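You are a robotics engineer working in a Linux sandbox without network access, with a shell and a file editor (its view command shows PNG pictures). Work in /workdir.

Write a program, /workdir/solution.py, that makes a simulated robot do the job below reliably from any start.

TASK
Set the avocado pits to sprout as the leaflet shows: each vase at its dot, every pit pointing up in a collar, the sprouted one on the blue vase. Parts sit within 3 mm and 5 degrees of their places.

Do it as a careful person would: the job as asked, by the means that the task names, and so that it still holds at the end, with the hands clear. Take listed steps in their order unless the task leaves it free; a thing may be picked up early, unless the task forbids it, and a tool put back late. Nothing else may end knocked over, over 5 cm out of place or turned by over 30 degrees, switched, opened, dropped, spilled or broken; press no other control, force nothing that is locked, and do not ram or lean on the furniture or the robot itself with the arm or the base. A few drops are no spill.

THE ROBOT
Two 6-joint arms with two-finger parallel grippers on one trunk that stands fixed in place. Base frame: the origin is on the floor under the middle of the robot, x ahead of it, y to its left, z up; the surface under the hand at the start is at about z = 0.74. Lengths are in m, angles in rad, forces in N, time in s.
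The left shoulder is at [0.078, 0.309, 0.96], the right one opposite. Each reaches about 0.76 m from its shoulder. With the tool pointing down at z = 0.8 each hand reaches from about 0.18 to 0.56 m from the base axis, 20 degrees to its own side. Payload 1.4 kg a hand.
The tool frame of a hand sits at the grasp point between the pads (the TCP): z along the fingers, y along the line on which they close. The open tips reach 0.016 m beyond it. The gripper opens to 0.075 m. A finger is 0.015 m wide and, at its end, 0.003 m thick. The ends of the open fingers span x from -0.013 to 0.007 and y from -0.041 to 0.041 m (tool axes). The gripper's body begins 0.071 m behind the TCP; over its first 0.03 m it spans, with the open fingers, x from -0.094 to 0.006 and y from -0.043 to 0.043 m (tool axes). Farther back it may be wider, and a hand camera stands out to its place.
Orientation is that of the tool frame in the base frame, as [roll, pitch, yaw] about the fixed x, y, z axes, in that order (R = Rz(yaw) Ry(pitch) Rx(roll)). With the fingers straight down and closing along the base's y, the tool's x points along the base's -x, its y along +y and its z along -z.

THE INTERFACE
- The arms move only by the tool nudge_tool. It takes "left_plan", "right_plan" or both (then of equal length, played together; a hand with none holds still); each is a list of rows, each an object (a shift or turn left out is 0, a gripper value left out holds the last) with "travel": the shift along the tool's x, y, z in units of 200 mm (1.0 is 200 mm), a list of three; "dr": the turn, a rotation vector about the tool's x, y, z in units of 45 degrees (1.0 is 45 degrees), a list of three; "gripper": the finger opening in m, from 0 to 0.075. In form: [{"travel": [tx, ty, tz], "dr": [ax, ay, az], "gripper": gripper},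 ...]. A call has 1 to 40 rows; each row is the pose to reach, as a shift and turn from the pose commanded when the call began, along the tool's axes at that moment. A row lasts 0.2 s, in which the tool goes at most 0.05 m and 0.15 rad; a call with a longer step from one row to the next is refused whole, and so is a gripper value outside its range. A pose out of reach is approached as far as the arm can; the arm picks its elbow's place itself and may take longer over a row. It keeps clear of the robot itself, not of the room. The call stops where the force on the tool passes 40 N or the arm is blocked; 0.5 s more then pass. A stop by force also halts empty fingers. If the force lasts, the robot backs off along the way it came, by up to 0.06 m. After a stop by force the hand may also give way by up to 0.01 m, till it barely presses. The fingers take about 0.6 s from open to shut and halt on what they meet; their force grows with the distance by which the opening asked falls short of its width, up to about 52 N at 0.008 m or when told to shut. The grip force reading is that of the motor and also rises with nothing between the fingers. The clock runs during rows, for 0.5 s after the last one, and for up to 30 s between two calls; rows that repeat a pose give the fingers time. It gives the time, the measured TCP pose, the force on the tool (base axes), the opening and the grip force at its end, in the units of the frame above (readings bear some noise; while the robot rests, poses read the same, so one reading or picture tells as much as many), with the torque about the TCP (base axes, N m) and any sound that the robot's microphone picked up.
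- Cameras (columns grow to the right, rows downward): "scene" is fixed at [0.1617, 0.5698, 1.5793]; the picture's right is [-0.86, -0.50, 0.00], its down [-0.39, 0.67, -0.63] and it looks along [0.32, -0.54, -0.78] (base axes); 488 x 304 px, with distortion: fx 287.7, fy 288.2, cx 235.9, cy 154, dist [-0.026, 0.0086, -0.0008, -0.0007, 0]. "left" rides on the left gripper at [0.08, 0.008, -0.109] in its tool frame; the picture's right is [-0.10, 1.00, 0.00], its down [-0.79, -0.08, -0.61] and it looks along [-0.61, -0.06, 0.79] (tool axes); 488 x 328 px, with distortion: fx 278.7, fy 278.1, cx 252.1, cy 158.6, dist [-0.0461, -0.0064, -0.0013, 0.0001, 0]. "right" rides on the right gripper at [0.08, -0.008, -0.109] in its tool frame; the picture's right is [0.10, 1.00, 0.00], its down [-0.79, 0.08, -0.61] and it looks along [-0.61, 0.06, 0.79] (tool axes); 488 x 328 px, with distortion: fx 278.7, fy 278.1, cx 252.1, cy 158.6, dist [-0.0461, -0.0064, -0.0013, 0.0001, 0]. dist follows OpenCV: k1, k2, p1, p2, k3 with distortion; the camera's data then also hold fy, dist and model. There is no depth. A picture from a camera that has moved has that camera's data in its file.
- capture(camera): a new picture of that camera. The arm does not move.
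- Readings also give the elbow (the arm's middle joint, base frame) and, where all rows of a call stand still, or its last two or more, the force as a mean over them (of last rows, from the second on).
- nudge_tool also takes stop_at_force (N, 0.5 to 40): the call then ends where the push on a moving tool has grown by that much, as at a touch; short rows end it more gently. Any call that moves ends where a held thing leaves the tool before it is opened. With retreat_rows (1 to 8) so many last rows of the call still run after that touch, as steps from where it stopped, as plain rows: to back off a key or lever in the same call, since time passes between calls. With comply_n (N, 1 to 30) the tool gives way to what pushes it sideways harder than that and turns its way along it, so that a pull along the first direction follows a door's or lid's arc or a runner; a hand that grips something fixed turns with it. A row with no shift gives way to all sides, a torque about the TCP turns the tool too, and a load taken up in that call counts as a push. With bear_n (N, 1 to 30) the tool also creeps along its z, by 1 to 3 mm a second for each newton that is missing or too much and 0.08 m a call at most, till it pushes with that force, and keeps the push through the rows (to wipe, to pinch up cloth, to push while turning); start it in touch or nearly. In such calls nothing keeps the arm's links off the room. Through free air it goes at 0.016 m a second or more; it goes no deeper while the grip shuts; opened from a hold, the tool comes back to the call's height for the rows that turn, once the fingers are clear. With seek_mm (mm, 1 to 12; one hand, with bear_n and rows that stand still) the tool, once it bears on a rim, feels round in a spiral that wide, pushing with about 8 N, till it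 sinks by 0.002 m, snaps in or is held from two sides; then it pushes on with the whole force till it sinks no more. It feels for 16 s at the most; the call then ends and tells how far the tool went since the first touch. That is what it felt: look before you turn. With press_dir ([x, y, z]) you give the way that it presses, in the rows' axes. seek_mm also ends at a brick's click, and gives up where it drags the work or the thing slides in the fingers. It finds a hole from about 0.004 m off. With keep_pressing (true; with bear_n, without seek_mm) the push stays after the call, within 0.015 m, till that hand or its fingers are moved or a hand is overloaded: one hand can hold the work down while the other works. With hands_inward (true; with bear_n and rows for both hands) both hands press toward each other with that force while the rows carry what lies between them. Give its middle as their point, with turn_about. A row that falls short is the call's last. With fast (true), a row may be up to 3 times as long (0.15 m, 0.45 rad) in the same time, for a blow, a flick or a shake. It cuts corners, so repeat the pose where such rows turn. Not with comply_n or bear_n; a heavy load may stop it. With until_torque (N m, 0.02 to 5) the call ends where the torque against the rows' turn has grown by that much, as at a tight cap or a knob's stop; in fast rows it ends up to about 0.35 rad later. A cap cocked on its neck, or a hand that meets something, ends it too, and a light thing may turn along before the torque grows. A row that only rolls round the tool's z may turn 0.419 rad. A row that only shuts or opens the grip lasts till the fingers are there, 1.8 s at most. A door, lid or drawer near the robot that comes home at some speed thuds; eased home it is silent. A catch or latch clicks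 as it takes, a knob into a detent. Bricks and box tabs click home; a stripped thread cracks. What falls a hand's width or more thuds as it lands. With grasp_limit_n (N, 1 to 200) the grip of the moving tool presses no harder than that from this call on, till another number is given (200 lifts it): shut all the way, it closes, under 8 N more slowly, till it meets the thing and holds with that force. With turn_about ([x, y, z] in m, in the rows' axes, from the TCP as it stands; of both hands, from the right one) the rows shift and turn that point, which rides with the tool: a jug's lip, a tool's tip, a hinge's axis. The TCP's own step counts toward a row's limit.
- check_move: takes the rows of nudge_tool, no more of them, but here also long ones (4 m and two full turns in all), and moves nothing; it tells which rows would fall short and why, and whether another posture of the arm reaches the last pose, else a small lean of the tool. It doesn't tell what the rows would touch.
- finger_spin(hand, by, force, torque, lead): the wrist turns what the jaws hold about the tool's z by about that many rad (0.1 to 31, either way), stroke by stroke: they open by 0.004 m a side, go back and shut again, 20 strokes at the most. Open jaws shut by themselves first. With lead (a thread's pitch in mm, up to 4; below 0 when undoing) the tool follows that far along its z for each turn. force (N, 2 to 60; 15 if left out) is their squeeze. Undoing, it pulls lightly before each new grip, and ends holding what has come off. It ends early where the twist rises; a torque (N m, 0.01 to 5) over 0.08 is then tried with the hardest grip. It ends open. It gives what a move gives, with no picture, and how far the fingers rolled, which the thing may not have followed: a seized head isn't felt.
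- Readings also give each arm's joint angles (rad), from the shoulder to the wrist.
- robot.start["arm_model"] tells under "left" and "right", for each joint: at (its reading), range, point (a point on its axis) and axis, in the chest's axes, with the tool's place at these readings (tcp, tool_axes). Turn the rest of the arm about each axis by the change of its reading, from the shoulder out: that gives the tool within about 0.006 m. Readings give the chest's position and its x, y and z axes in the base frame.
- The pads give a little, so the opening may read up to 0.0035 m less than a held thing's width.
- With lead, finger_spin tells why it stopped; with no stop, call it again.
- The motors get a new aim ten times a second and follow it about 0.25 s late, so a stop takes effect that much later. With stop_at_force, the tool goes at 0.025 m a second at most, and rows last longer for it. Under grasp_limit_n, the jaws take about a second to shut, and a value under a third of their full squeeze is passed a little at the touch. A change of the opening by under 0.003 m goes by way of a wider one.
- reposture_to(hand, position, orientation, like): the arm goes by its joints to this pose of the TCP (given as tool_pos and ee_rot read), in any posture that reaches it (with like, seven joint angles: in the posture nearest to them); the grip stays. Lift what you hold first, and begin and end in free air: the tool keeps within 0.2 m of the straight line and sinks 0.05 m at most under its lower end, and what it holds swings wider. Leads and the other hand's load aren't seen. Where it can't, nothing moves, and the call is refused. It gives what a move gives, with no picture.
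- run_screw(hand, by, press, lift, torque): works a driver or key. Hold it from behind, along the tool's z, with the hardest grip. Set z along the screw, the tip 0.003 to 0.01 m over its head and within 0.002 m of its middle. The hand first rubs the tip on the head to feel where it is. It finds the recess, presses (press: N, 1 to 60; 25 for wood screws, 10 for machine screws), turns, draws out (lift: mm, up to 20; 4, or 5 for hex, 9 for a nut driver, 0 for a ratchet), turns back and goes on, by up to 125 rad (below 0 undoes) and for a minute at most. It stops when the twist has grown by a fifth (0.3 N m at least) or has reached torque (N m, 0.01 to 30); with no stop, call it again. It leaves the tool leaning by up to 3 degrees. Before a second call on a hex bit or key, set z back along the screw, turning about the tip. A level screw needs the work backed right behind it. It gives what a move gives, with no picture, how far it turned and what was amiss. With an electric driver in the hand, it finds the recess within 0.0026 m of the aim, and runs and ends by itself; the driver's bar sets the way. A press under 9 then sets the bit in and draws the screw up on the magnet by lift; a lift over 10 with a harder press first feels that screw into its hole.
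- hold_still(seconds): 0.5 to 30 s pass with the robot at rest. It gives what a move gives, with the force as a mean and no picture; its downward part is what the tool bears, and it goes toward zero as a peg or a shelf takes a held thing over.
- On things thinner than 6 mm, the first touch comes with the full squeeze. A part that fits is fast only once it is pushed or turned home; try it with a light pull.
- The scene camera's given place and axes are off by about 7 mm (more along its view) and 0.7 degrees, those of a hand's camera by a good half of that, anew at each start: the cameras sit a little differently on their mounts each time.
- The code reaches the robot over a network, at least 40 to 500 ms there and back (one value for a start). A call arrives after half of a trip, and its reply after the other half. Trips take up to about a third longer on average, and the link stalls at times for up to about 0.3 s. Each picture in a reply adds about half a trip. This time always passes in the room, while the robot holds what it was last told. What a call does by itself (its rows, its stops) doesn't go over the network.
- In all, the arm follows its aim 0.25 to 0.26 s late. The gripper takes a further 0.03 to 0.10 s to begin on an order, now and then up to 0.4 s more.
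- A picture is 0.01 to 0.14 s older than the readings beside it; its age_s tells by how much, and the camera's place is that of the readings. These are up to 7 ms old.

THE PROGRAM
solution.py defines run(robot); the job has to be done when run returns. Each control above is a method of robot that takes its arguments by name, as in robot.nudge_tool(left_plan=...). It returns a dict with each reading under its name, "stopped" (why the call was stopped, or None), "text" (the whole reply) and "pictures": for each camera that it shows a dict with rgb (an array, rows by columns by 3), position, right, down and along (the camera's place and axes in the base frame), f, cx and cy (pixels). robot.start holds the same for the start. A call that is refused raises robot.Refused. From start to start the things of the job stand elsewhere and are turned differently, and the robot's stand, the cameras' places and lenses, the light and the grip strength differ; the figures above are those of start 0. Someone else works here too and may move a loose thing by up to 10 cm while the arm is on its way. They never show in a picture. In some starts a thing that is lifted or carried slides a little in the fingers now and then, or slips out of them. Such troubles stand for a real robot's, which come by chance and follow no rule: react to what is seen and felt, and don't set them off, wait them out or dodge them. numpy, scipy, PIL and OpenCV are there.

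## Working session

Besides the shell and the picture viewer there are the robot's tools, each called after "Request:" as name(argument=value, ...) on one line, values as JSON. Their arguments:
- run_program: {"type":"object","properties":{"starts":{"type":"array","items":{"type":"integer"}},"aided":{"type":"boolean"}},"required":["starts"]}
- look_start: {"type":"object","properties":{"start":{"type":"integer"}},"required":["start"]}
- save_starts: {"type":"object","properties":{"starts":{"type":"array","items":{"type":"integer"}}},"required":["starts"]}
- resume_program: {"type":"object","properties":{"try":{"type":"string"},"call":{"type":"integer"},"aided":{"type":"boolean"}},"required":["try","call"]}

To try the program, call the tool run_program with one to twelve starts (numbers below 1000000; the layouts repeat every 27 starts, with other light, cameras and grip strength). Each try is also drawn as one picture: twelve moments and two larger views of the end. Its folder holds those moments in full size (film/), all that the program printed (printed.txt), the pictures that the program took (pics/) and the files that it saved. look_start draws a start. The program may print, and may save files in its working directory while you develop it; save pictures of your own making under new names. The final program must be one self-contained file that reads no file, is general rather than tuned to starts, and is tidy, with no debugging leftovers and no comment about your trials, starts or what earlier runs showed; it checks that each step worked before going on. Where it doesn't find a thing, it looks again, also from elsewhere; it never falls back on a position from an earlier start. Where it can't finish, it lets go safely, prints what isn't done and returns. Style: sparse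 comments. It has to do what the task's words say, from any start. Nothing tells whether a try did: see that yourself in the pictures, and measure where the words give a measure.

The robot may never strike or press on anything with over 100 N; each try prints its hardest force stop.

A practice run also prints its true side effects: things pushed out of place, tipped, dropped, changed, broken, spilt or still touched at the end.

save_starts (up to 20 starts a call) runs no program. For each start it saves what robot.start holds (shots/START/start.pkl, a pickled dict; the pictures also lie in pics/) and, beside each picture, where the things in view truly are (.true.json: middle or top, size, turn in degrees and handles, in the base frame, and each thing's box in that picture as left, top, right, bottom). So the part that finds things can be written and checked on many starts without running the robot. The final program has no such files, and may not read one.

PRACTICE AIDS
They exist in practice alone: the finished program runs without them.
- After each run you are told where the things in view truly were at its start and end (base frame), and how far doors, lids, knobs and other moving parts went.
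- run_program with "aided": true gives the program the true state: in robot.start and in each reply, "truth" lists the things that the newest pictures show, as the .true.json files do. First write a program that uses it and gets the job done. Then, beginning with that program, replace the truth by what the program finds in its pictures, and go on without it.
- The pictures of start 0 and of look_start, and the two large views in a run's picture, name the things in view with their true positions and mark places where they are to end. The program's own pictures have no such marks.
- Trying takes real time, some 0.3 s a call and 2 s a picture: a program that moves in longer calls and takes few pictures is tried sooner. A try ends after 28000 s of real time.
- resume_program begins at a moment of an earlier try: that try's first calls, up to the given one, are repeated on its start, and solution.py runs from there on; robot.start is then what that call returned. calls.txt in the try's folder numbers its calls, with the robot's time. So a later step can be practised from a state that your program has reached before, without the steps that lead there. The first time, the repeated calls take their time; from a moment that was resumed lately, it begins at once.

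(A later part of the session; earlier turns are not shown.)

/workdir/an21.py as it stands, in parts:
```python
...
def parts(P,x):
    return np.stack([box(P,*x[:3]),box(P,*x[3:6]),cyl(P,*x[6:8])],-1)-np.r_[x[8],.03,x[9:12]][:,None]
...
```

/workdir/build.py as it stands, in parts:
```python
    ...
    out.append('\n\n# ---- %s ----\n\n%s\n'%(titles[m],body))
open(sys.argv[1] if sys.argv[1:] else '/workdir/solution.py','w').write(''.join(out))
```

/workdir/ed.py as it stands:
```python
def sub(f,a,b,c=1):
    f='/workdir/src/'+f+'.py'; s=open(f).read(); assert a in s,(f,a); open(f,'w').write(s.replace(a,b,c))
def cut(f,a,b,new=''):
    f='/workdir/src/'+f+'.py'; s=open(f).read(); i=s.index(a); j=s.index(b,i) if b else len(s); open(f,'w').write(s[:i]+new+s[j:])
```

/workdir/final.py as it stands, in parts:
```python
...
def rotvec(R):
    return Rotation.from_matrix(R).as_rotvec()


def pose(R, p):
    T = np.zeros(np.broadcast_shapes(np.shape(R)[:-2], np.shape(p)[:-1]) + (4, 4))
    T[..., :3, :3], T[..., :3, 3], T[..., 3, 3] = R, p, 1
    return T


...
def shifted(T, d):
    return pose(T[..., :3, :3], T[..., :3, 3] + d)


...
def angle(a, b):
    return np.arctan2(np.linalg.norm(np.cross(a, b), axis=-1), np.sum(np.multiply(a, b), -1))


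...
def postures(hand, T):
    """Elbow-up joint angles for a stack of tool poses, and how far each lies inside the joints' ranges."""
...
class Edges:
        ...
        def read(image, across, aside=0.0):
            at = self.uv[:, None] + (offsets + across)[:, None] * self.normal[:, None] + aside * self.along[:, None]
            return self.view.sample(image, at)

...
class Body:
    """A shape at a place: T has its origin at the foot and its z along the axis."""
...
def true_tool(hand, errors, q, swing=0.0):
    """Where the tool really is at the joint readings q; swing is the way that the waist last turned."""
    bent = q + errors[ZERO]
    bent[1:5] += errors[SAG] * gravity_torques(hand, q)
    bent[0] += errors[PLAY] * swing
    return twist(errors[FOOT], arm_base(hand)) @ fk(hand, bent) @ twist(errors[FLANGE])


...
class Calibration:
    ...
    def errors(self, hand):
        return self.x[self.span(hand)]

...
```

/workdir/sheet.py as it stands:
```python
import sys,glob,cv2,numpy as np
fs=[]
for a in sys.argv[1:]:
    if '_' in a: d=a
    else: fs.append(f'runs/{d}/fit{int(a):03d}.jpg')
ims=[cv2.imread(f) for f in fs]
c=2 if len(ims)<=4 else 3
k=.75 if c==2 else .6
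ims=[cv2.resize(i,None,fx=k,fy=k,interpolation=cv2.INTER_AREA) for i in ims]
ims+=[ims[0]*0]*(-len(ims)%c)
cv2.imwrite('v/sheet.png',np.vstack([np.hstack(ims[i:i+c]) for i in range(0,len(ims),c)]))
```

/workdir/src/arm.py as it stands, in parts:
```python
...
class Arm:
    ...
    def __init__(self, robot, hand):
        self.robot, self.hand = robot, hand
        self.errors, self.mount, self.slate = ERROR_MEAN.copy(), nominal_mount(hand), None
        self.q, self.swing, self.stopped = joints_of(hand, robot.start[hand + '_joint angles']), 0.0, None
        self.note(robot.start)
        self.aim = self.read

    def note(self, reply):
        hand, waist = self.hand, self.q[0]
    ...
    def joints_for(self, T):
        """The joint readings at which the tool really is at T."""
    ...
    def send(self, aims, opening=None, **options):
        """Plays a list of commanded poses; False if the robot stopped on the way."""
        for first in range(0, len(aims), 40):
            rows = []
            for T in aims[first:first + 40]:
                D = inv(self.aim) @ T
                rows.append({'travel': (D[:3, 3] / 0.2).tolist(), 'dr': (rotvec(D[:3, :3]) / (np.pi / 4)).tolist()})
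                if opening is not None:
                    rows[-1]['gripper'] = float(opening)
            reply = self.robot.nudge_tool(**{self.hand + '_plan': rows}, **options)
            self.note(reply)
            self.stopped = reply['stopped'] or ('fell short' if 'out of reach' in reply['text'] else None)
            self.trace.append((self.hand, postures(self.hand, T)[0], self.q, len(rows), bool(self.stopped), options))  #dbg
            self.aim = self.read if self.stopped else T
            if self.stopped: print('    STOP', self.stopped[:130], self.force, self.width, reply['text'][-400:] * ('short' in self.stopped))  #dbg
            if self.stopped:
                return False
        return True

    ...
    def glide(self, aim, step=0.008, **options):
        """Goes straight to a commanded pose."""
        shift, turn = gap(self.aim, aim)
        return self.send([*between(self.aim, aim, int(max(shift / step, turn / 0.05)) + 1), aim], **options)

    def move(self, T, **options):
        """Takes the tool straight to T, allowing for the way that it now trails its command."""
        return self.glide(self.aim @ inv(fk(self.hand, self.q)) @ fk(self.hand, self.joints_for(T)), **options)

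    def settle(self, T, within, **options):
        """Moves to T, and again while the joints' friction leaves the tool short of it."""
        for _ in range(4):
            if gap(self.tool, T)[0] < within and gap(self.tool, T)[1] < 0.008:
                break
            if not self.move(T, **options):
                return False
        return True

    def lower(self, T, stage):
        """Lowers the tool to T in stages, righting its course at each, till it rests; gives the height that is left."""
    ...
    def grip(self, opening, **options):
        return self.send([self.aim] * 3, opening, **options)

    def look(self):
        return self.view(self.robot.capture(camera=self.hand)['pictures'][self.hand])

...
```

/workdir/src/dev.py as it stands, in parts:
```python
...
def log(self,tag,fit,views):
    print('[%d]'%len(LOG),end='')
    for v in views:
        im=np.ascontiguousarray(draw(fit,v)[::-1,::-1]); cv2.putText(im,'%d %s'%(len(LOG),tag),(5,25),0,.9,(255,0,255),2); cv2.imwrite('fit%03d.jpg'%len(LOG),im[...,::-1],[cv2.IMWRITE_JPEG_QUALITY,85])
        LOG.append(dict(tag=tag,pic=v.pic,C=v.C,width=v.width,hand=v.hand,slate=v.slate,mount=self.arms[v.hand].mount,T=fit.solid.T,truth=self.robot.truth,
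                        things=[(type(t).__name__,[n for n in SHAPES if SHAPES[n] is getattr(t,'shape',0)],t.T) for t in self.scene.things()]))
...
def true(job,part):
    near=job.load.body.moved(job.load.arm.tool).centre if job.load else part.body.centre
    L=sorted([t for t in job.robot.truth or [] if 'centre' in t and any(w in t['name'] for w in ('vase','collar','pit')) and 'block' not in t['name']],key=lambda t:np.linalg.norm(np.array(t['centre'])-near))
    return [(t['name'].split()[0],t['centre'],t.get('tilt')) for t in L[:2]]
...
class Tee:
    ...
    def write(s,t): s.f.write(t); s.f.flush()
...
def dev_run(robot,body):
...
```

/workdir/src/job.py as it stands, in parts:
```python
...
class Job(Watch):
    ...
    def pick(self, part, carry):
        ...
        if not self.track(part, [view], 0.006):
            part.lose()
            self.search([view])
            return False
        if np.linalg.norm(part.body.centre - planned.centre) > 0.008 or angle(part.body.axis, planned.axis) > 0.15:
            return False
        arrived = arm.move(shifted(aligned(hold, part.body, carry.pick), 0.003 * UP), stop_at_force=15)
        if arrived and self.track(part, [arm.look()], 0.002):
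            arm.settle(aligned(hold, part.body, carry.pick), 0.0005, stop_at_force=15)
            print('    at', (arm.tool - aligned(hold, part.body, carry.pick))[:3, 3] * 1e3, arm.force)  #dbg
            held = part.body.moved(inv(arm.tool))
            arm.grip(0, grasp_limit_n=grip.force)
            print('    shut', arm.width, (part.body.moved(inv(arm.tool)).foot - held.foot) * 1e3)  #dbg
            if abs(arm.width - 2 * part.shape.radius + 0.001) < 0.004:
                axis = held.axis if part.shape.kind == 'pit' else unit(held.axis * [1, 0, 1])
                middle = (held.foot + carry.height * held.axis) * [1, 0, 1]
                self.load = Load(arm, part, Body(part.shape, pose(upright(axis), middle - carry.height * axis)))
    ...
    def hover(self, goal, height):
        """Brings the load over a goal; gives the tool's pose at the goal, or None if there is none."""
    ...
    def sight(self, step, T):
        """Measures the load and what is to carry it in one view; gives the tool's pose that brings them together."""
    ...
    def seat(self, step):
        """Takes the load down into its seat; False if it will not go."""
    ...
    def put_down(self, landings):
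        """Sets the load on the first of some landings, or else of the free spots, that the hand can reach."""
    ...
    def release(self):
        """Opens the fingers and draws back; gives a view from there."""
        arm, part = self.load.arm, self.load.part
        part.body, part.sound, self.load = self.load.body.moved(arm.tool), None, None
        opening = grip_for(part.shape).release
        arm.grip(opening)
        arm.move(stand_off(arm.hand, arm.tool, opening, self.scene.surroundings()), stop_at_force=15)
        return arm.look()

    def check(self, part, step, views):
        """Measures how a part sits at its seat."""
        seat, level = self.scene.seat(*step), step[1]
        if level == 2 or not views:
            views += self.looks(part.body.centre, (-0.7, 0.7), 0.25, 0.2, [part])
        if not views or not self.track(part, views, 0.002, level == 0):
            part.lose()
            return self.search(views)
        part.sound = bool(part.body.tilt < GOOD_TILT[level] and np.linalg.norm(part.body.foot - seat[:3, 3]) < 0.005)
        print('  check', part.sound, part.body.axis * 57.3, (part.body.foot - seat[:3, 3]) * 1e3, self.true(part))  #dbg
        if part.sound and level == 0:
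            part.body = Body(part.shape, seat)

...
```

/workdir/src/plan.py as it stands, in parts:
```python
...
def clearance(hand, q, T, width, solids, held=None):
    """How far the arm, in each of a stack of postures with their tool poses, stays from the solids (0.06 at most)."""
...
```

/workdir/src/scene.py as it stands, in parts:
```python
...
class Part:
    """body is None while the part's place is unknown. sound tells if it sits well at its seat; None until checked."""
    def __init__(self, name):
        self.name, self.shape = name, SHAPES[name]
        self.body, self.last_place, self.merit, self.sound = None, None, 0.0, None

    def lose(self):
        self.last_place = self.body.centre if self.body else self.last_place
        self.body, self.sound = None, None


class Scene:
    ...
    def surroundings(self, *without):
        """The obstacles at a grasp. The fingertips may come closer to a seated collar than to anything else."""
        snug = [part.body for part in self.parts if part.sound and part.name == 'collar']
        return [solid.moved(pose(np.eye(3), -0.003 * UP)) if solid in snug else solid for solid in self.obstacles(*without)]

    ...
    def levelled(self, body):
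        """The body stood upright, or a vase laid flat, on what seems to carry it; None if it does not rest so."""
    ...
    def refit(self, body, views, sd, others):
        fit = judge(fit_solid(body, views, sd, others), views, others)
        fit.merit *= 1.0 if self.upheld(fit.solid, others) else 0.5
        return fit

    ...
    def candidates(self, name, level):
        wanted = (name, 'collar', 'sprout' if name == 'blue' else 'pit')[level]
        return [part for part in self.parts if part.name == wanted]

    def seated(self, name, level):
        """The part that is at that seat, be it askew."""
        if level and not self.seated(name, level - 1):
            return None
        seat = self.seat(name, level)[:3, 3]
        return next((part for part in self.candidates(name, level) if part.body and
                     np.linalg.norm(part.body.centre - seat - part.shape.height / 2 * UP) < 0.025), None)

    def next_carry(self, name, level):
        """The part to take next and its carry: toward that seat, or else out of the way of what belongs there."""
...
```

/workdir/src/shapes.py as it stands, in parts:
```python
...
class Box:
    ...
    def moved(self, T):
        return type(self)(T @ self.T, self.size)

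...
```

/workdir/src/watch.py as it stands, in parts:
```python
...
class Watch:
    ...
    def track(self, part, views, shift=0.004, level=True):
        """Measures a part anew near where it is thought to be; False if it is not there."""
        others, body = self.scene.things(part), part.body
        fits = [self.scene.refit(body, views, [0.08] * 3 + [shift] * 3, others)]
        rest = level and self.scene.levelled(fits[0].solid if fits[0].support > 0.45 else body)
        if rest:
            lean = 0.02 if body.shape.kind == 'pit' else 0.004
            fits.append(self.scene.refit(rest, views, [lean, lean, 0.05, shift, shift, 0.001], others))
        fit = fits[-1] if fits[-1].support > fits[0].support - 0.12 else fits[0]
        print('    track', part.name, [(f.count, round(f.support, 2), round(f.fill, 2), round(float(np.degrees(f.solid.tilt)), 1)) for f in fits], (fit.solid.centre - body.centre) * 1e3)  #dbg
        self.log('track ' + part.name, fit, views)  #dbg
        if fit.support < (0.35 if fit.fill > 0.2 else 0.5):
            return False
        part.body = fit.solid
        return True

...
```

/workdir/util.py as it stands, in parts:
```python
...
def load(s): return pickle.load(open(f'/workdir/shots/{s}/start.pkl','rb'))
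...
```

```bash
cd /workdir; cat >> src/dev.py <<'E'
def restore(job,run):
    L,shots,cal=pickle.load(open(f'/workdir/runs/{run}/log.pkl','rb')); sc=job.scene=pickle.load(open(f'/workdir/runs/{run}/scene.pkl','rb')); job.calibration=cal
    for h,a in job.arms.items():
        a.errors,a.mount=cal.errors(h),cal.mounts[h]; a.slate=[l['slate'] for l in L if l['hand']==h][-1]
    for i,p in enumerate(sc.parts):
        q=sc.parts[i]=Part(p.name); q.sound,q.merit=p.sound,p.merit; q.body=p.body and Body(q.shape,p.body.T)
E
python - <<'E'
from ed import *
sub('scene',"""        self.body, self.last_place, self.merit, self.sound = None, None, 0.0, None
""","""        self.body, self.last_place, self.merit, self.sound = None, None, 0.0, None
        self.gauged = False
""")
sub('scene',"        self.body, self.sound = None, None\n","        self.body, self.sound, self.gauged = None, None, False\n")
sub('watch',"""        rest = level and self.scene.levelled(fits[0].solid if fits[0].support > 0.45 else body)
        if rest:
            lean = 0.02 if body.shape.kind == 'pit' else 0.004
            fits.append(self.scene.refit(rest, views, [lean, lean, 0.05, shift, shift, 0.001], others))
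""","""        rest = body if part.gauged else level and self.scene.levelled(fits[0].solid if fits[0].support > 0.45 else body)
        if rest:
            lean = 0.02 if body.shape.kind == 'pit' and not part.gauged else 0.004
            fits.append(self.scene.refit(rest, views, [lean, lean, 0.05, shift, shift, 0.001], others))
""")
sub('job',"        part.body, part.sound, self.load = self.load.body.moved(arm.tool), None, None\n","        part.body, part.sound, part.gauged, self.load = self.load.body.moved(arm.tool), None, False, None\n")
sub('job',"        if part.sound and level == 0:\n","        part.gauged = level == 2\n        if part.sound and level == 0:\n")
sub('arm',"""        self.aim = self.read

""","""        self.aim, self.lag = self.read, np.zeros(6)

""")
sub('arm',"""            self.aim = self.read if self.stopped else T
""","""            self.aim = self.read if self.stopped else T
            self.lag += 0.35 * (np.append(rotvec(self.read[:3, :3] @ self.aim[:3, :3].T), (self.read - self.aim)[:3, 3]) - self.lag)
""")
sub('arm',"""allowing for the way that it now trails its command.\"\"\"
        return self.glide(self.aim @ inv(fk(self.hand, self.q)) @ fk(self.hand, self.joints_for(T)), **options)
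""","""allowing for the way that it has lately trailed its command.\"\"\"
        aim = fk(self.hand, self.joints_for(T)) @ inv(fk(self.hand, self.q)) @ self.read
        return self.glide(pose(rot(-self.lag[:3]) @ aim[:3, :3], aim[:3, 3] - self.lag[3:]), **options)
""")
E
cat > solution.py <<'E'
import sys
sys.path.insert(0,'/workdir/src')
from dev import *
import job as J, plan as PL
def run(robot):
    def body(job):
        restore(job,'019_start3'); sc=job.scene
        step=('green',2); part=sc.seated(*step); job.check(part,step,[])
        def tt(arm):
            arm.look(); t=min([t for t in job.robot.truth if 'plain' in t['name']],key=lambda t:np.linalg.norm(np.array(t['centre'])-sc.seat(*step)[:3,3])); return t.get('tilt',0)
        old=PL.grip_for
        for k in range(20):
            press,force,relax=[(0,15,0),(.003,15,0),(.003,40,0),(.004,40,1)][k%4]
            def g(shape):
                x=old(shape); x.force=force; return x
            J.grip_for=g
            part.sound=False; before=part.body.axis[:2]*57.3
            for _ in range(3):
                part,carry=sc.next_carry(*step)
                if job.pick(part,carry): break
            arm=job.load.arm
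            T=job.hover(Body(part.shape,sc.seat(*step)),0.03)
            for h in (0.018,0.004):
                T=job.sight(step,T); arm.lower(shifted(T,h*UP),0.006)
            T=job.sight(step,T); arm.settle(shifted(T,0.003*UP),0.0006); t0=tt(arm)
            aim0=arm.aim; d0=(T-arm.tool)[2,3]
            arm.glide(shifted(aim0,(d0-press)*UP),step=0.001,stop_at_force=12); t1=tt(arm); e=(arm.tool-T)[:3,3]*1e3; f=arm.force
            if relax: arm.glide(shifted(aim0,d0*UP),step=0.001)
            arm.grip(0.046); t2=tt(arm)
            view=job.release(); part.body=Body(part.shape,sc.seat(*step)); job.check(part,step,[view])
            print('EXP',press,force,relax,'before',before,'hover',t0,'down',t1,e,f,'open',t2,'end',job.true(part)[0][2],part.body.axis[:2]*57.3,'y',T[:2,1],'lean %.0f'%np.degrees(angle(T[:3,2],-UP)))
    dev_run(robot,body)
E
```

```text
(no output)
```

Request:
resume_program(try="019_start3", call=627, aided=true)

```text
start 3: the program ran to its end; ended at 976 s after 0 calls; force stops 0; side effects: none; picture: runs/022_start3/film.png
truly, at the start (base frame, m): stone vase block middle [0.591, 0.084, 0.767], turned -101.0 degrees; orange sprouting vase middle [0.482, 0.449, 0.764], turned 7.0 degrees; white pit collar middle [0.384, 0.161, 0.765], turned 50.0 degrees; plain avocado pit middle [0.445, -0.16, 0.781], turned -90.0 degrees; green sprouting vase middle [0.501, 0.312, 0.797], turned 55.0 degrees; white pit collar middle [0.471, 0.043, 0.765], turned 169.0 degrees; plain avocado pit middle [0.525, -0.225, 0.781], turned -90.0 degrees; blue sprouting vase middle [0.757, 0.346, 0.764], turned -91.0 degrees; white pit collar middle [0.437, -0.078, 0.765], turned -143.0 degrees; sprouted avocado pit middle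 [0.606, -0.16, 0.801], turned -90.0 degrees; short slate board middle [0.525, 0.05, 0.751], turned -90.0 degrees
truly, at the end (base frame, m): stone vase block middle [0.591, 0.084, 0.767], turned -101.0 degrees; orange sprouting vase middle [0.61, 0.176, 0.799], turned -173.0 degrees; white pit collar middle [0.575, -0.009, 0.877], turned 20.0 degrees; plain avocado pit middle [0.61, 0.176, 0.858], turned -95.0 degrees; green sprouting vase middle [0.592, 0.084, 0.809], turned 33.0 degrees; white pit collar middle [0.611, 0.176, 0.837], turned -173.0 degrees; plain avocado pit middle [0.445, -0.16, 0.781], turned -88.0 degrees; blue sprouting vase middle [0.574, -0.01, 0.819], turned -162.0 degrees; white pit collar middle [0.592, 0.085, 0.857], turned -116.0 degrees; sprouted avocado pit middle [0.606, -0.16, 0.801], turned -91.0 degrees; red tape gun middle [0.374, 0.719, 0.769], turned 10.0 degrees
truly, parts that move: brown carton right wall turns from 90 (shut) to 0 (open) degrees: 2 at the start, 2 to 2 on the way, 2 at the end
cpu 0 pics 0 done 111111100 trouble 0 AttributeError: 'NoneType' object has no attribute 'body'
```

```bash
cd /workdir; tail -22 runs/019_start3/full.txt | cut -c1-160 | head -12; python - <<'E'
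s=open('/workdir/solution.py').read()
s=s.replace("part=sc.seated(*step); job.check(part,step,[])","part=[p for p in sc.candidates(*step) if not p.sound][0]")
open('/workdir/solution.py','w').write(s)
E
```

```text
      lower [ 1.23 -1.3  17.37] [-3.   3.7 -0.1] lag 0.3
      lower [ 1.03  0.62 11.97] [-3.6  3.7  0.5] lag -0.2
      lower [-0.16  1.26  7.5 ] [ 0.1 -0.8  0.2] lag 1.1
      lower [ 0.25 -0.34  3.18] [-0.9  0.1  0.5] lag 1.4
      lower [ 0.07 -0.23  1.04] [ 0.8 -0.3  2.9] lag 1.8
      lower [ 0.1  -0.13  0.46] [-0.8  0.8  3. ] lag 2.5
      lower [ 0.02 -0.57  0.54] [-2.6  2.8  2. ] lag 2.8
      lower [-0.28 -0.3  -0.12] [0.  0.  4.6] lag 3.2
    track pit [(78, 0.93, 0.88, 3.5), (78, 0.91, 0.84, 1.2)] [-0.17 -1.27  0.73]
[227]Traceback (most recent call last):
  File "/workdir/src/dev.py", line 41, in dev_run
    try: body(job)
```

Request:
resume_program(try="019_start3", call=627, aided=true)

```text
start 3: the program ran to its end; ended at 1042 s after 46 calls; force stops 0; side effects: sprouter pit1 is still touched; picture: runs/023_start3/film.png
truly, at the start (base frame, m): stone vase block middle [0.591, 0.084, 0.767], turned -101.0 degrees; orange sprouting vase middle [0.482, 0.449, 0.764], turned 7.0 degrees; white pit collar middle [0.384, 0.161, 0.765], turned 50.0 degrees; plain avocado pit middle [0.445, -0.16, 0.781], turned -90.0 degrees; green sprouting vase middle [0.501, 0.312, 0.797], turned 55.0 degrees; white pit collar middle [0.471, 0.043, 0.765], turned 169.0 degrees; plain avocado pit middle [0.525, -0.225, 0.781], turned -90.0 degrees; blue sprouting vase middle [0.757, 0.346, 0.764], turned -91.0 degrees; white pit collar middle [0.437, -0.078, 0.765], turned -143.0 degrees; sprouted avocado pit middle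 [0.606, -0.16, 0.801], turned -90.0 degrees; short slate board middle [0.525, 0.05, 0.751], turned -90.0 degrees
truly, at the end (base frame, m): stone vase block middle [0.591, 0.084, 0.767], turned -101.0 degrees; orange sprouting vase middle [0.61, 0.176, 0.799], turned -173.0 degrees; white pit collar middle [0.575, -0.009, 0.877], turned 20.0 degrees; plain avocado pit middle [0.61, 0.176, 0.858], turned -95.0 degrees; green sprouting vase middle [0.592, 0.083, 0.809], turned 32.0 degrees; white pit collar middle [0.611, 0.176, 0.837], turned -173.0 degrees; plain avocado pit middle [0.586, 0.086, 0.929], turned -41.0 degrees; blue sprouting vase middle [0.574, -0.01, 0.819], turned -162.0 degrees; white pit collar middle [0.592, 0.083, 0.857], turned -121.0 degrees; sprouted avocado pit middle [0.606, -0.16, 0.801], turned -91.0 degrees; short slate board middle [0.525, 0.05, 0.751], turned -90.0 degrees; sprouter leaflet middle [0.807, 0.017, 0.873], turned -89.0 degrees
cpu 2 pics 16 done 111111100 trouble 0 TypeError: 'NoneType' object is not subscriptable
```

```bash
cd /workdir; grep -E "EXP|STOP|Err|Trouble" runs/023_start3/full.txt | cut -c1-220
```

```text
EXP 0 15 0 before [-0.98  0.72] hover 3 down 3 [1.39 0.37 1.05] [ 0.6 -0.5  2. ] open 4 end 4 [-3.   1.2] y [0.35 0.94] lean 40
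TypeError: 'NoneType' object is not subscriptable
```

```bash
cd /workdir; tail -22 runs/023_start3/full.txt | cut -c1-200; cat > t11.py <<'E'
from util import *
from job import *
L,shots,cal=log('023_start3'); sc=pickle.load(open('runs/023_start3/scene.pkl','rb'))
s=shots[-1]; tool=true_tool('left',cal.errors('left'),s['q'],s['swing'])
part=[p for p in sc.parts if p.name=='pit' and not p.sound][0]
held=Body(SHAPES['pit'],inv(tool)@L[-1]['T']); print(held.T,held.foot+.0195*held.axis)
goal=Body(SHAPES['pit'],sc.seat('green',2)); hand='left'
T = goal.T @ pose(rz(np.radians(np.arange(0, 360, 10.0))), np.zeros(3)) @ inv(held.T)
q,room=postures(hand,T); q2,room2=postures(hand,shifted(T,.027*UP)); c=clearance(hand,q,T,.046,sc.surroundings(part))
for k in range(36):
    if room[k].min()>0: print(k,room[k],room2[k],c[k,:2*len(FINGER)].min()*1e3,c[k,2*len(FINGER):].min()*1e3)
E
python t11.py
```

```text
[8]    track pit [(152, 0.9, 0.79, 3.2)] [0.6  1.52 0.65]
[9]  check False [-3.    1.2  57.21] [1.76 1.05 0.69] [('plain', [0.592, 0.085, 0.878], 4), ('white', [0.592, 0.085, 0.857], 0)]
EXP 0 15 0 before [-0.98  0.72] hover 3 down 3 [1.39 0.37 1.05] [ 0.6 -0.5  2. ] open 4 end 4 [-3.   1.2] y [0.35 0.94] lean 40
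    track pit [(61, 0.89, 0.82, 2.4), (62, 0.89, 0.82, 3.2)] [-0.44  1.33  0.33]
[12]    track pit [(77, 0.96, 0.79, 3.4), (77, 0.96, 0.78, 3.2)] [-0.2 -0.2 -0.3]
[13]    at [-0.93  0.2  -3.  ] [ 1.8 -1.  -0.2]
    shut 0.0347 [ 3.66 -0.7   1.16]
    in hand [(78, 0.56, [0.0, -0.1, 0.1, -1.9, -0.7, -1.1]), (74, 0.57, [0.5, -3.9, 0.1, -2.7, -0.6, 0.6])] 0.0346
[14]    in hand [(78, 0.55, [0.2, -0.1, -0.0, -2.0, -0.6, -1.0]), (73, 0.59, [0.7, -4.2, 0.0, -2.7, -0.6, 0.7])] 0.0346
[15]    under 145 0.66 [ 0.05  0.15  0.   -1.06  0.08  0.44]
[16]Traceback (most recent call last):
  File "/workdir/src/dev.py", line 41, in dev_run
    try: body(job)
         ~~~~^^^^^
  File "solution.py", line 24, in body
    T=job.sight(step,T); arm.lower(shifted(T,h*UP),0.006)
  File "/workdir/src/job.py", line 162, in sight
    return aligned(load.body, Body(load.part.shape, scene.seat(name, level, fit.solid)), T)
  File "/workdir/src/plan.py", line 182, in aligned
    M = goal.T[:3, :3].T @ like[:3, :3] @ held.T[:3, :3]
                           ~~~~^^^^^^^^
TypeError: 'NoneType' object is not subscriptable
[[-0.78  0.13 -0.62  0.05]
 [ 0.17  0.98 -0.01 -0.  ]
 [ 0.61 -0.11 -0.79  0.07]
 [ 0.    0.    0.    1.  ]] [ 0.04 -0.    0.06]
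0 [2.09 1.27 0.75 0.82 1.4  1.87] [2.09 1.25 0.61 0.7  1.4  1.87] 54.80046833520184 60.0
1 [2.07 1.24 0.69 0.76 1.28 1.71] [2.07 1.22 0.54 0.63 1.28 1.71] 54.81902622504154 60.0
2 [2.05 1.18 0.58 0.65 1.17 1.54] [2.05 1.14 0.4  0.51 1.17 1.54] 54.83753462631231 60.0
3 [2.03 1.08 0.38 0.48 1.07 1.35] [2.03 0.94 0.   0.24 1.07 1.35] 54.85543117060726 60.0
31 [2.2  1.07 0.37 0.5  1.1  1.43] [2.2  0.94 0.   0.26 1.1  1.43] 54.725782579682466 60.0
32 [2.18 1.18 0.58 0.66 1.2  1.61] [2.18 1.14 0.39 0.52 1.2  1.61] 54.73668592530201 60.0
33 [2.16 1.24 0.69 0.76 1.31 1.77] [2.16 1.21 0.54 0.64 1.31 1.77] 54.75004165069404 60.0
34 [2.14 1.27 0.75 0.82 1.43 1.93] [2.14 1.25 0.61 0.7  1.43 1.93] 54.76544394890082 60.0
35 [2.11 1.28 0.77 0.84 1.52 2.03] [2.11 1.27 0.64 0.72 1.52 2.03] 54.78242482888529 60.0
```

```bash
cd /workdir; cat > t10.py <<'E'
from util import *
from job import *
run=sys.argv[1]; hand=sys.argv[2]
tr=pickle.load(open(f'runs/{run}/trace.pkl','rb'))
t=[(i,x) for i,x in enumerate(tr) if x[0]==hand][int(sys.argv[3]):int(sys.argv[4]) or None]
pc=pq=None
np.set_printoptions(precision=1,suppress=True,linewidth=200,formatter={'float':lambda v:'%6.1f'%v})
P=lambda q:fk(hand,q)[:3,3]*1e3
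for i,(h,c,q,n,st,o) in t:
    if pc is not None: print(i,'%2d'%n,'cmd',P(c)-P(pc),'mov',P(q)-P(pq),'lag',P(q)-P(c),(q-c)*1e3,'q2 %.2f'%q[2],'S' if st else '',*o.values())
    pc,pq=c,q
E
python t10.py 023_start3 left 0 0
```

```text
1 10 cmd [  27.7  -28.6  -57.2] mov [  30.4  -28.8  -58.2] lag [   3.0    1.1    0.7] [   4.6    1.0   -2.8   -2.0   -1.2    1.2] q2 1.21  15
2  2 cmd [  -3.2   -1.3   -2.8] mov [  -4.3   -1.4   -2.7] lag [   1.9    1.0    0.8] [   4.8    0.0   -3.4    2.8    4.8    1.2] q2 1.21  15
3  2 cmd [   0.1   -0.1   -0.1] mov [  -0.8   -0.6   -0.3] lag [   1.1    0.5    0.6] [   2.9    0.8   -5.1    5.6    3.8    0.5] q2 1.21  15
4  3 cmd [   0.0    0.0    0.0] mov [  -0.0   -0.1   -0.1] lag [   1.0    0.4    0.6] [   3.0    0.5   -3.6    3.5    4.4   -1.0] q2 1.21  15
5  7 cmd [   0.2   -0.1   44.6] mov [  -1.1    1.2   40.5] lag [  -0.3    1.8   -3.5] [   2.3    3.3    4.2    0.1    3.0    0.5] q2 1.16 
6 24 cmd [ 149.9  247.1   79.7] mov [ 150.1  245.8   81.7] lag [  -0.1    0.5   -1.5] [   0.2    2.3    0.5    0.5   -1.2    3.9] q2 1.17 
7  2 cmd [  -0.3    1.0   -6.7] mov [  -0.8    1.1   -7.5] lag [  -0.6    0.7   -2.3] [   0.8    1.8    3.5   -0.3    1.2    3.2] q2 1.20  12
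8  2 cmd [   0.4    0.4   -3.1] mov [  -0.2    0.5   -2.8] lag [  -1.2    0.8   -2.0] [   1.1   -1.8    9.0   -3.4    3.4    4.0] q2 1.22  12
9  2 cmd [   0.8    0.7   -6.3] mov [  -0.7    0.1   -5.6] lag [  -2.6    0.2   -1.3] [  -1.8   -7.0   15.3   -4.4   -1.7   -2.1] q2 1.24  12
10  2 cmd [   1.0    0.5   -5.4] mov [   2.1    0.4   -4.3] lag [  -1.5    0.1   -0.2] [  -1.7   -5.8   10.8   -4.5   -4.0   -4.6] q2 1.24  12
11  2 cmd [  -0.4    0.2   -2.8] mov [  -0.5    0.3   -3.3] lag [  -1.6    0.1   -0.8] [  -0.5   -3.5    7.8   -1.2    1.6    1.0] q2 1.25  12
12  2 cmd [  -0.9   -2.7   -1.6] mov [  -0.2   -2.0   -1.2] lag [  -0.9    0.8   -0.4] [   2.0   -1.8    2.8    2.4    5.0    3.3] q2 1.25 
13  2 cmd [  -0.7   -0.7   -0.6] mov [  -0.7    0.3   -1.4] lag [  -0.8    1.9   -1.2] [   3.8   -3.9   10.5   -4.9    6.0    5.1] q2 1.26 
14  2 cmd [   0.0   -0.5    0.2] mov [  -0.5   -2.1   -0.3] lag [  -1.3    0.2   -1.7] [   1.2   -2.6   10.3   -5.7    7.0    4.7] q2 1.25 
15  2 cmd [   1.2    2.8    0.7] mov [   1.9    2.2    2.2] lag [  -0.6   -0.4   -0.3] [  -0.1   -0.5    1.4    0.3    3.4    2.1] q2 1.25 
16  6 cmd [   0.0   -0.0   -4.1] mov [   0.6    1.1   -3.0] lag [   0.0    0.7    0.8] [   2.1   -2.4    1.3    0.5    3.5    1.3] q2 1.26  12
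17  3 cmd [   0.0    0.0    0.0] mov [  -0.2    0.1   -0.4] lag [  -0.2    0.8    0.4] [   2.1   -2.4    2.3    0.5    3.5    1.3] q2 1.26 
18  3 cmd [   0.0    0.0    0.0] mov [  -0.1    0.0   -0.1] lag [  -0.3    0.9    0.3] [   2.2   -2.5    2.8    0.3    4.0    1.6] q2 1.26 
19 10 cmd [ -36.1   12.6   60.6] mov [ -34.2   11.3   58.9] lag [   1.6   -0.4   -1.4] [   1.0    5.9   -2.6   -5.2    2.6    2.2] q2 1.34  15
20 12 cmd [   4.9   31.2  -27.9] mov [   3.7   33.1  -27.2] lag [   0.4    1.4   -0.8] [   2.4   -0.2    3.4   -3.7   -1.6    0.5] q2 1.48 
21 26 cmd [ -23.3  -72.6    2.4] mov [ -24.6  -73.9    2.1] lag [  -1.0    0.2   -1.1] [  -0.9   -3.7   11.3   -9.4    0.3    3.0] q2 1.41 
22  9 cmd [  17.9   35.4   27.5] mov [  17.9   35.9   27.8] lag [  -1.0    0.7   -0.8] [   0.4   -5.8   12.7   -7.7    0.0    0.1] q2 1.25 
23 10 cmd [  35.9   -6.7  -57.4] mov [  35.4   -4.8  -55.5] lag [  -1.5    2.5    1.1] [   3.7  -12.6   17.6   -5.8    2.8    1.8] q2 1.18  15
24  2 cmd [  -0.8   -2.7   -4.1] mov [  -0.4   -3.2   -4.8] lag [  -1.2    2.1    0.5] [   3.3  -10.7   17.5   -8.4    3.5    2.9] q2 1.18  15
25  2 cmd [   0.2   -0.3   -0.2] mov [   1.3   -0.6   -0.3] lag [  -0.1    1.8    0.4] [   3.3   -7.5   13.3   -9.6    2.9    3.1] q2 1.18  15
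26  2 cmd [  -0.3   -0.1   -0.1] mov [  -0.3   -0.6   -0.0] lag [  -0.1    1.2    0.5] [   2.6   -7.4   12.9  -10.4    2.9    1.9] q2 1.18  15
27  2 cmd [  -0.2    0.1   -0.1] mov [  -1.5    0.8   -3.3] lag [  -1.3    1.9   -2.7] [   3.0   -7.1   23.1  -16.1    3.7    1.0] q2 1.19  15
28  3 cmd [   0.0    0.0    0.0] mov [   2.0    0.3    3.2] lag [   0.7    2.2    0.5] [   3.1   -7.7   15.1  -14.8   -2.0    3.6] q2 1.18  15
29  7 cmd [   1.6    0.5   45.8] mov [  -0.2   -0.3   43.1] lag [  -1.0    1.3   -2.2] [   2.2   -5.7   17.4   -9.9    4.5    6.6] q2 1.02 
```

```bash
cd /workdir; cat > t11.py <<'E'
from util import *
from job import *
L,shots,cal=log('023_start3')
for s in shots:
    print([ {k:v for k,v in t.items() if k not in('name',)} for t in s['truth'] if 'plain' in t['name'] and t['centre'][1]<0.15 and t['centre'][1]>-.19])
E
python t11.py; python - <<'E'
import sys; sys.path.insert(0,'/workdir/src')
from job import *
import pickle
for run in ['019_start3','019_start21','019_start24','019_start0']:
    L,shots,cal=pickle.load(open(f'/workdir/runs/{run}/log.pkl','rb'))
    s=''
    for l in L:
        if l['tag'] in('track pit','track sprout','in hand'):
            t=min([t for t in l['truth'] if 'centre' in t],key=lambda t:np.linalg.norm(np.array(t['centre'])-l['T'][:3,3]-l['T'][:3,2]*.025),default=None)
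            if t and 'avocado' in t['name']: s+=' %s%d/%.0f'%('\n' [:0]+('H' if l['tag']=='in hand' else 't'),t.get('tilt',0),np.degrees(angle(l['T'][:3,2],UP)))
    print(run,s)
E
```

```text
[{'centre': [0.445, -0.16, 0.781], 'size': [0.036, 0.036, 0.044], 'yaw': -88.0, 'tilt': 3, 'foot_top_z': [0.757, 0.804]}]
[{'centre': [0.445, -0.16, 0.781], 'size': [0.036, 0.036, 0.044], 'yaw': -88.0, 'tilt': 3, 'foot_top_z': [0.757, 0.804]}]
[{'centre': [0.444, -0.159, 0.821], 'size': [0.036, 0.036, 0.044], 'yaw': -88.0, 'tilt': 3, 'foot_top_z': [0.798, 0.844]}]
[{'centre': [0.592, 0.083, 0.905], 'size': [0.036, 0.036, 0.044], 'yaw': -58.0, 'tilt': 3, 'foot_top_z': [0.882, 0.928]}]
[{'centre': [0.59, 0.084, 0.895], 'size': [0.036, 0.036, 0.044], 'yaw': -58.0, 'tilt': 3, 'foot_top_z': [0.872, 0.918]}]
[{'centre': [0.592, 0.086, 0.883], 'size': [0.036, 0.036, 0.044], 'yaw': -58.0, 'tilt': 3, 'foot_top_z': [0.859, 0.906]}]
[{'centre': [0.593, 0.085, 0.881], 'size': [0.036, 0.036, 0.044], 'yaw': -58.0, 'tilt': 3, 'foot_top_z': [0.858, 0.905]}]
[{'centre': [0.593, 0.085, 0.878], 'size': [0.036, 0.036, 0.044], 'yaw': -58.0, 'tilt': 3, 'foot_top_z': [0.855, 0.902]}]
[{'centre': [0.592, 0.085, 0.878], 'size': [0.036, 0.036, 0.044], 'yaw': -58.0, 'tilt': 4, 'foot_top_z': [0.855, 0.902]}]
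[{'centre': [0.592, 0.085, 0.878], 'size': [0.036, 0.036, 0.044], 'yaw': -58.0, 'tilt': 4, 'foot_top_z': [0.855, 0.902]}]
[{'centre': [0.592, 0.085, 0.878], 'size': [0.036, 0.036, 0.044], 'yaw': -58.0, 'tilt': 4, 'foot_top_z': [0.855, 0.902]}]
[{'centre': [0.592, 0.085, 0.878], 'size': [0.036, 0.036, 0.044], 'yaw': -58.0, 'tilt': 4, 'foot_top_z': [0.855, 0.902]}]
[{'centre': [0.592, 0.085, 0.878], 'size': [0.036, 0.036, 0.044], 'yaw': -58.0, 'tilt': 4, 'foot_top_z': [0.855, 0.902]}]
[{'centre': [0.592, 0.085, 0.878], 'size': [0.036, 0.036, 0.044], 'yaw': -58.0, 'tilt': 4, 'foot_top_z': [0.855, 0.902]}]
[{'centre': [0.586, 0.086, 0.929], 'size': [0.036, 0.036, 0.044], 'yaw': -41.0, 'tilt': 28, 'foot_top_z': [0.898, 0.961]}]
[{'centre': [0.586, 0.086, 0.929], 'size': [0.036, 0.036, 0.044], 'yaw': -41.0, 'tilt': 28, 'foot_top_z': [0.898, 0.961]}]
019_start3  t1/0 t1/1 H5/4 H1/1 t2/1 t2/1 t2/1 H1/1 H1/0 H1/0 H0/1 t3/3 t3/3 t3/3 t3/4 t3/5 H3/4 H1/0 H2/0 H1/0 t3/3 t3/3 t3/3 t1/0 t1/0 H2/1 H1/0 H1/0 H1/0 H1/0 t12/11 t3/1 t3/1 t3/1 t12/10 t12/10 t12/10 t1/0 t1/0 t1/0 t12/11 t12/11 H14/12 H3/1 H3/0 H2/1 t3/3 t3/3 t3/3 t3/3 t3/6 H2/6 H4/1 t5/1 t5/1 t5/0 H5/0 H4/0 H5/0 H4/0 t7/7 t7/7 t7/7 t7/6 t7/6 H8/6 H2/0 H2/0 H2/0 t4/4 t4/4 t4/4 t4/2 t4/2 H4/2 H2/0 H2/0 H2/0 t7/7 t7/7 t7/7 t7/7 t7/6 H9/6 H3/0 H3/0 H3/1 t5/4 t5/4 t5/4 t5/3 t5/2 H4/2 H2/0 H2/0 H3/0 t4/4 t4/4 t4/4 t4/2 t4/1 H5/2 H3/1 t3/1
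019_start21  t1/0 t1/0 t1/0 t1/0 t1/0 t1/0 t1/0 t1/0 t1/0 t1/1 t1/1 t1/1 t1/0 t1/0 t1/0 t1/0 t1/0 t1/0 t1/1 t1/1 t1/1 t1/0 t1/0 t1/0 t1/0 t1/0 t1/0 t1/1 t1/1 t1/1 t1/0 t1/0 t1/0 t1/0 t1/0 t1/0 t1/0 t1/1 H2/1 H2/1 H2/0 H1/1 t1/2 t1/2 t1/2 t1/1 t1/1 H2/1 H5/4 H2/0 H1/0 t2/2 t2/2 t2/2 t2/0 t2/1 H2/1 H2/0 H2/0 H1/0 t10/9 t10/9 t10/9 t10/9 t10/10 H9/10 H0/0 H0/0 H0/0 t3/3 t3/3 t3/3 t1/3 t1/3 t2/2 t2/2 t3/3 t3/3 t1/3 t1/3 t2/1 t2/1 t3/3 t3/3 t1/2 t1/2 t2/2 t2/2 t3/3 t3/3 t3/3 t3/3
019_start24  t1/0 t1/0 t1/0 t1/0 t1/0 t1/0 t1/0 t1/0 t1/0 t1/0 t1/0 t1/0 t1/0 t1/0 t1/0 t1/0 t1/0 t1/0 t1/0 t1/0 t1/0 t1/0 t1/0 t1/0 t1/0 t1/0 t1/0 t1/1 t1/1 H0/1 H1/0 H1/0 H1/0 t1/1 t1/1 t1/1 t1/0 t1/0 H2/1 H2/0 H1/0 H1/0 t1/1 t1/1 t1/1 t1/0 t1/1 H3/2 H10/4 H9/1 t10/2 t1/1 t1/1 t1/1 t1/1 t1/1 t1/1 t10/7 t10/7 t10/7 t10/9 t10/10 H10/9 H1/0 H0/0 H1/0 t0/0 t0/0 t0/0 t1/1 t1/1 t1/2 t1/2 t0/1 t0/1
019_start0  t1/0 t1/0 H1/0 t1/0 t1/0 t1/0 t1/0 t1/0 t1/0 t1/0 t1/0 H1/0 H1/0 H1/0 H1/0 t8/7 t8/7 t8/7 t8/7 t8/8 H7/8 H1/0 H1/0 H1/0 t4/4 t4/4 t4/4 t4/4 t4/4 H4/4 H1/0 H1/3 H4/0
```

```bash
cd /workdir; python - <<'E'
from ed import *
sub('arm',"        for _ in range(4):\n            if gap(self.tool, T)","        for _ in range(7):\n            if gap(self.tool, T)")
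sub('job',"carry.pick), 0.0005, stop","carry.pick), 0.0007, stop")
E
cat > solution.py <<'E'
import sys
sys.path.insert(0,'/workdir/src')
from dev import *
import job as J, plan as PL
def run(robot):
    def body(job):
        restore(job,'019_start3'); sc=job.scene
        step=('green',2); part=[p for p in sc.candidates(*step) if not p.sound][0]
        def tt(arm):
            arm.look(); t=min([t for t in job.robot.truth if 'plain' in t['name']],key=lambda t:np.linalg.norm(np.array(t['centre'])-sc.seat(*step)[:3,3])); return t.get('tilt',0)
        old=PL.grip_for
        for k in range(24):
            press,force,relax=[(0,15,0),(.003,15,0),(.003,40,0),(.004,40,1)][k%4]
            def g(shape):
                x=old(shape); x.force=force; return x
            J.grip_for=g
            part.sound=False; before=part.body.axis[:2]*57.3
            for _ in range(3):
                part,carry=sc.next_carry(*step)
                if job.pick(part,carry): break
            arm=job.load.arm
            T=job.hover(Body(part.shape,sc.seat(*step)),0.03)
            if T is None:
                job.put_down([]); print('EXP skip'); continue
            for h in (0.018,0.004):
                T=job.sight(step,T); arm.lower(shifted(T,h*UP),0.006)
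            T=job.sight(step,T); arm.settle(shifted(T,0.003*UP),0.0007); t0=tt(arm)
            aim0=arm.aim; d0=(T-arm.tool)[2,3]
            arm.glide(shifted(aim0,(d0-press)*UP),step=0.001,stop_at_force=12); t1=tt(arm); e=(arm.tool-T)[:3,3]*1e3; f=arm.force
            if relax: arm.glide(shifted(aim0,d0*UP),step=0.001)
            arm.grip(0.046); t2=tt(arm)
            view=job.release(); part.body=Body(part.shape,sc.seat(*step)); job.check(part,step,[view])
            print('EXP',press,force,relax,'before',before,'hover',t0,'down',t1,e,f,'open',t2,'end',job.true(part)[0][2],part.body.axis[:2]*57.3,'y',T[:2,1],'lean %.0f'%np.degrees(angle(T[:3,2],-UP)))
    dev_run(robot,body)
E
```

```text
(no output)
```

Request:
resume_program(try="019_start3", call=627, aided=true)

```text
start 3: the program ran to its end; ended at 1403 s after 299 calls; force stops 0; side effects: sprouter pit1 is still touched; picture: runs/024_start3/film.png
truly, at the start (base frame, m): stone vase block middle [0.591, 0.084, 0.767], turned -101.0 degrees; orange sprouting vase middle [0.482, 0.449, 0.764], turned 7.0 degrees; white pit collar middle [0.384, 0.161, 0.765], turned 50.0 degrees; plain avocado pit middle [0.445, -0.16, 0.781], turned -90.0 degrees; green sprouting vase middle [0.501, 0.312, 0.797], turned 55.0 degrees; white pit collar middle [0.471, 0.043, 0.765], turned 169.0 degrees; plain avocado pit middle [0.525, -0.225, 0.781], turned -90.0 degrees; blue sprouting vase middle [0.757, 0.346, 0.764], turned -91.0 degrees; white pit collar middle [0.437, -0.078, 0.765], turned -143.0 degrees; sprouted avocado pit middle [0.606, -0.16, 0.801], turned -90.0 degrees; short slate board middle [0.525, 0.05, 0.751], turned -90.0 degrees
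truly, at the end (base frame, m): stone vase block middle [0.591, 0.084, 0.767], turned -101.0 degrees; orange sprouting vase middle [0.61, 0.176, 0.799], turned -173.0 degrees; white pit collar middle [0.575, -0.009, 0.877], turned 20.0 degrees; plain avocado pit middle [0.61, 0.176, 0.858], turned -95.0 degrees; green sprouting vase middle [0.592, 0.084, 0.809], turned 33.0 degrees; white pit collar middle [0.611, 0.176, 0.837], turned -173.0 degrees; plain avocado pit middle [0.591, 0.084, 0.909], turned -29.0 degrees; blue sprouting vase middle [0.574, -0.01, 0.819], turned -162.0 degrees; white pit collar middle [0.593, 0.084, 0.857], turned -114.0 degrees; sprouted avocado pit middle [0.606, -0.16, 0.801], turned -91.0 degrees; short slate board middle [0.525, 0.05, 0.751], turned -90.0 degrees; sprouter leaflet middle [0.807, 0.017, 0.873], turned -89.0 degrees
cpu 12 pics 98 done 111111100 trouble 0 watch.Trouble: the seat is not where it was
```

```bash
cd /workdir; grep -E "EXP|STOP|Err|Trouble" runs/024_start3/full.txt | cut -c1-220
```

```text
[4]EXP skip
EXP 0.003 15 0 before [-0.56  0.15] hover 2 down 3 [ 2.99 -1.54  0.3 ] [ 0.1 -0.5  3.8] open 14 end 13 [-11.18   4.14] y [0.36 0.93] lean 40
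EXP 0.003 40 0 before [-11.18   4.14] hover 2 down 3 [ 2.61 -1.36  0.72] [0.  0.  1.7] open 4 end 4 [-3.01 -0.48] y [0.36 0.93] lean 65
[33]EXP skip
EXP 0 15 0 before [0.05 0.18] hover 2 down 1 [0.92 0.78 1.09] [ 0.6 -1.   1.4] open 1 end 1 [ 0.47 -1.15] y [0.36 0.93] lean 40
EXP 0.003 15 0 before [ 0.47 -1.15] hover 0 down 0 [ 1.71 -0.49 -0.07] [-0.4 -0.2  3.4] open 2 end 2 [-0.99 -0.16] y [0.36 0.93] lean 40
EXP 0.003 40 0 before [-0.99 -0.16] hover 1 down 1 [-0.21  0.03 -0.07] [-0.6 -0.1  3. ] open 1 end 1 [-1.01  0.1 ] y [0.37 0.93] lean 30
EXP 0.004 40 1 before [-1.01  0.1 ] hover 1 down 2 [ 2.52 -0.18 -0.35] [-1.2  0.6  3.2] open 2 end 2 [ 2.2  -0.96] y [0.35 0.94] lean 35
EXP 0 15 0 before [ 2.2  -0.96] hover 1 down 1 [0.73 0.54 0.42] [-1.   0.7  0.7] open 1 end 1 [-0.72  0.54] y [0.36 0.93] lean 40
    raise Trouble('the seat is not where it was')
watch.Trouble: the seat is not where it was
```

```bash
cd /workdir; grep -n "under" runs/024_start3/full.txt | cut -c1-120; tail -16 runs/024_start3/full.txt | head -8| cut -c1-200; ls runs/024_start3/fit* | tail -2
```

```text
22:[8]    under 150 0.65 [-0.03  0.01 -0.    0.07  1.45  0.57]
27:[10]    under 136 0.68 [-0.12  0.15 -0.    0.5   2.18  0.64]
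32:[12]    under 130 0.74 [ 0.03  0.31 -0.    0.4   2.08  0.33]
42:[20]    under 172 0.56 [-0.05  0.09 -0.    1.41  1.49 -1.3 ]
47:[22]    under 158 0.57 [ 0.2   2.07 -0.    0.52  0.43  2.62]
51:[24]    under 131 0.69 [-0.27 -0.33  0.    0.37 -0.26 -1.15]
76:[37]    under 149 0.66 [-0.09  0.05 -0.   -0.36 -0.53  0.57]
80:[39]    under 138 0.66 [-0.21  0.14 -0.    0.   -0.79  0.59]
85:[41]    under 131 0.69 [ 0.1   0.36 -0.    0.03 -0.01  0.04]
95:[49]    under 142 0.63 [-0.05 -0.02  0.    0.53  0.12  0.84]
100:[51]    under 136 0.69 [-0.14  0.07 -0.    0.9   0.69  0.95]
107:[53]    under 131 0.71 [ 0.05  0.4  -0.    0.44  0.84  0.56]
117:[61]    under 138 0.72 [-0.07  0.03 -0.   -1.42  2.2  -0.14]
123:[63]    under 132 0.65 [ 0.1  -0.12  0.   -1.26  1.39  1.19]
127:[65]    under 117 0.66 [ 0.29  0.09  0.   -1.03  1.38  0.75]
137:[73]    under 146 0.64 [-0.09  0.01  0.   -1.18  2.18 -0.21]
142:[75]    under 132 0.65 [-0.11  0.01  0.   -0.77  1.24  0.62]
148:[77]    under 124 0.73 [ 0.12  0.22 -0.   -0.65  2.16  0.1 ]
158:[85]    under 150 0.66 [-0.02  0.22 -0.    0.24  1.74 -0.27]
162:[87]    under 137 0.65 [-0.01  0.07 -0.    1.01  1.86  0.83]
167:[89]    under 127 0.72 [ 0.04  0.51  0.    0.47  1.86 -0.04]
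177:[97]    under 100 0.26 [ 0.13 -0.78 -0.    0.19  0.56 -1.05]
    track pit [(40, 0.89, 0.8, 0.8), (40, 0.89, 0.82, 0.9)] [ 4.16 -3.19 -1.47]
[94]    track pit [(43, 0.99, 0.36, 0.9), (42, 0.98, 0.37, 0.9)] [-0.86  2.18  0.24]
[95]    at [ 0.08 -0.4  -0.18] [ 0.1 -0.6 -0.3]
    shut 0.0336 [-0.26 -0.7   0.04]
    in hand [(87, 0.87, [0.0, -0.4, -0.3, 0.8, -0.2, -1.4]), (88, 0.92, [-0.0, -0.8, -0.3, 1.2, -0.1, -1.9])] 0.0336
[96]    in hand [(87, 0.91, [-0.0, -0.5, -0.2, 0.9, -0.2, -1.4]), (88, 0.96, [-0.0, -1.2, -0.2, 1.3, -0.1, -2.0])] 0.0336
[97]    under 100 0.26 [ 0.13 -0.78 -0.    0.19  0.56 -1.05]
[98]Traceback (most recent call last):
runs/024_start3/fit097.jpg
runs/024_start3/fit098.jpg
```

```bash
cd /workdir; python sheet.py 024_start3 94 95 98 90
```

```text
(no output)
```

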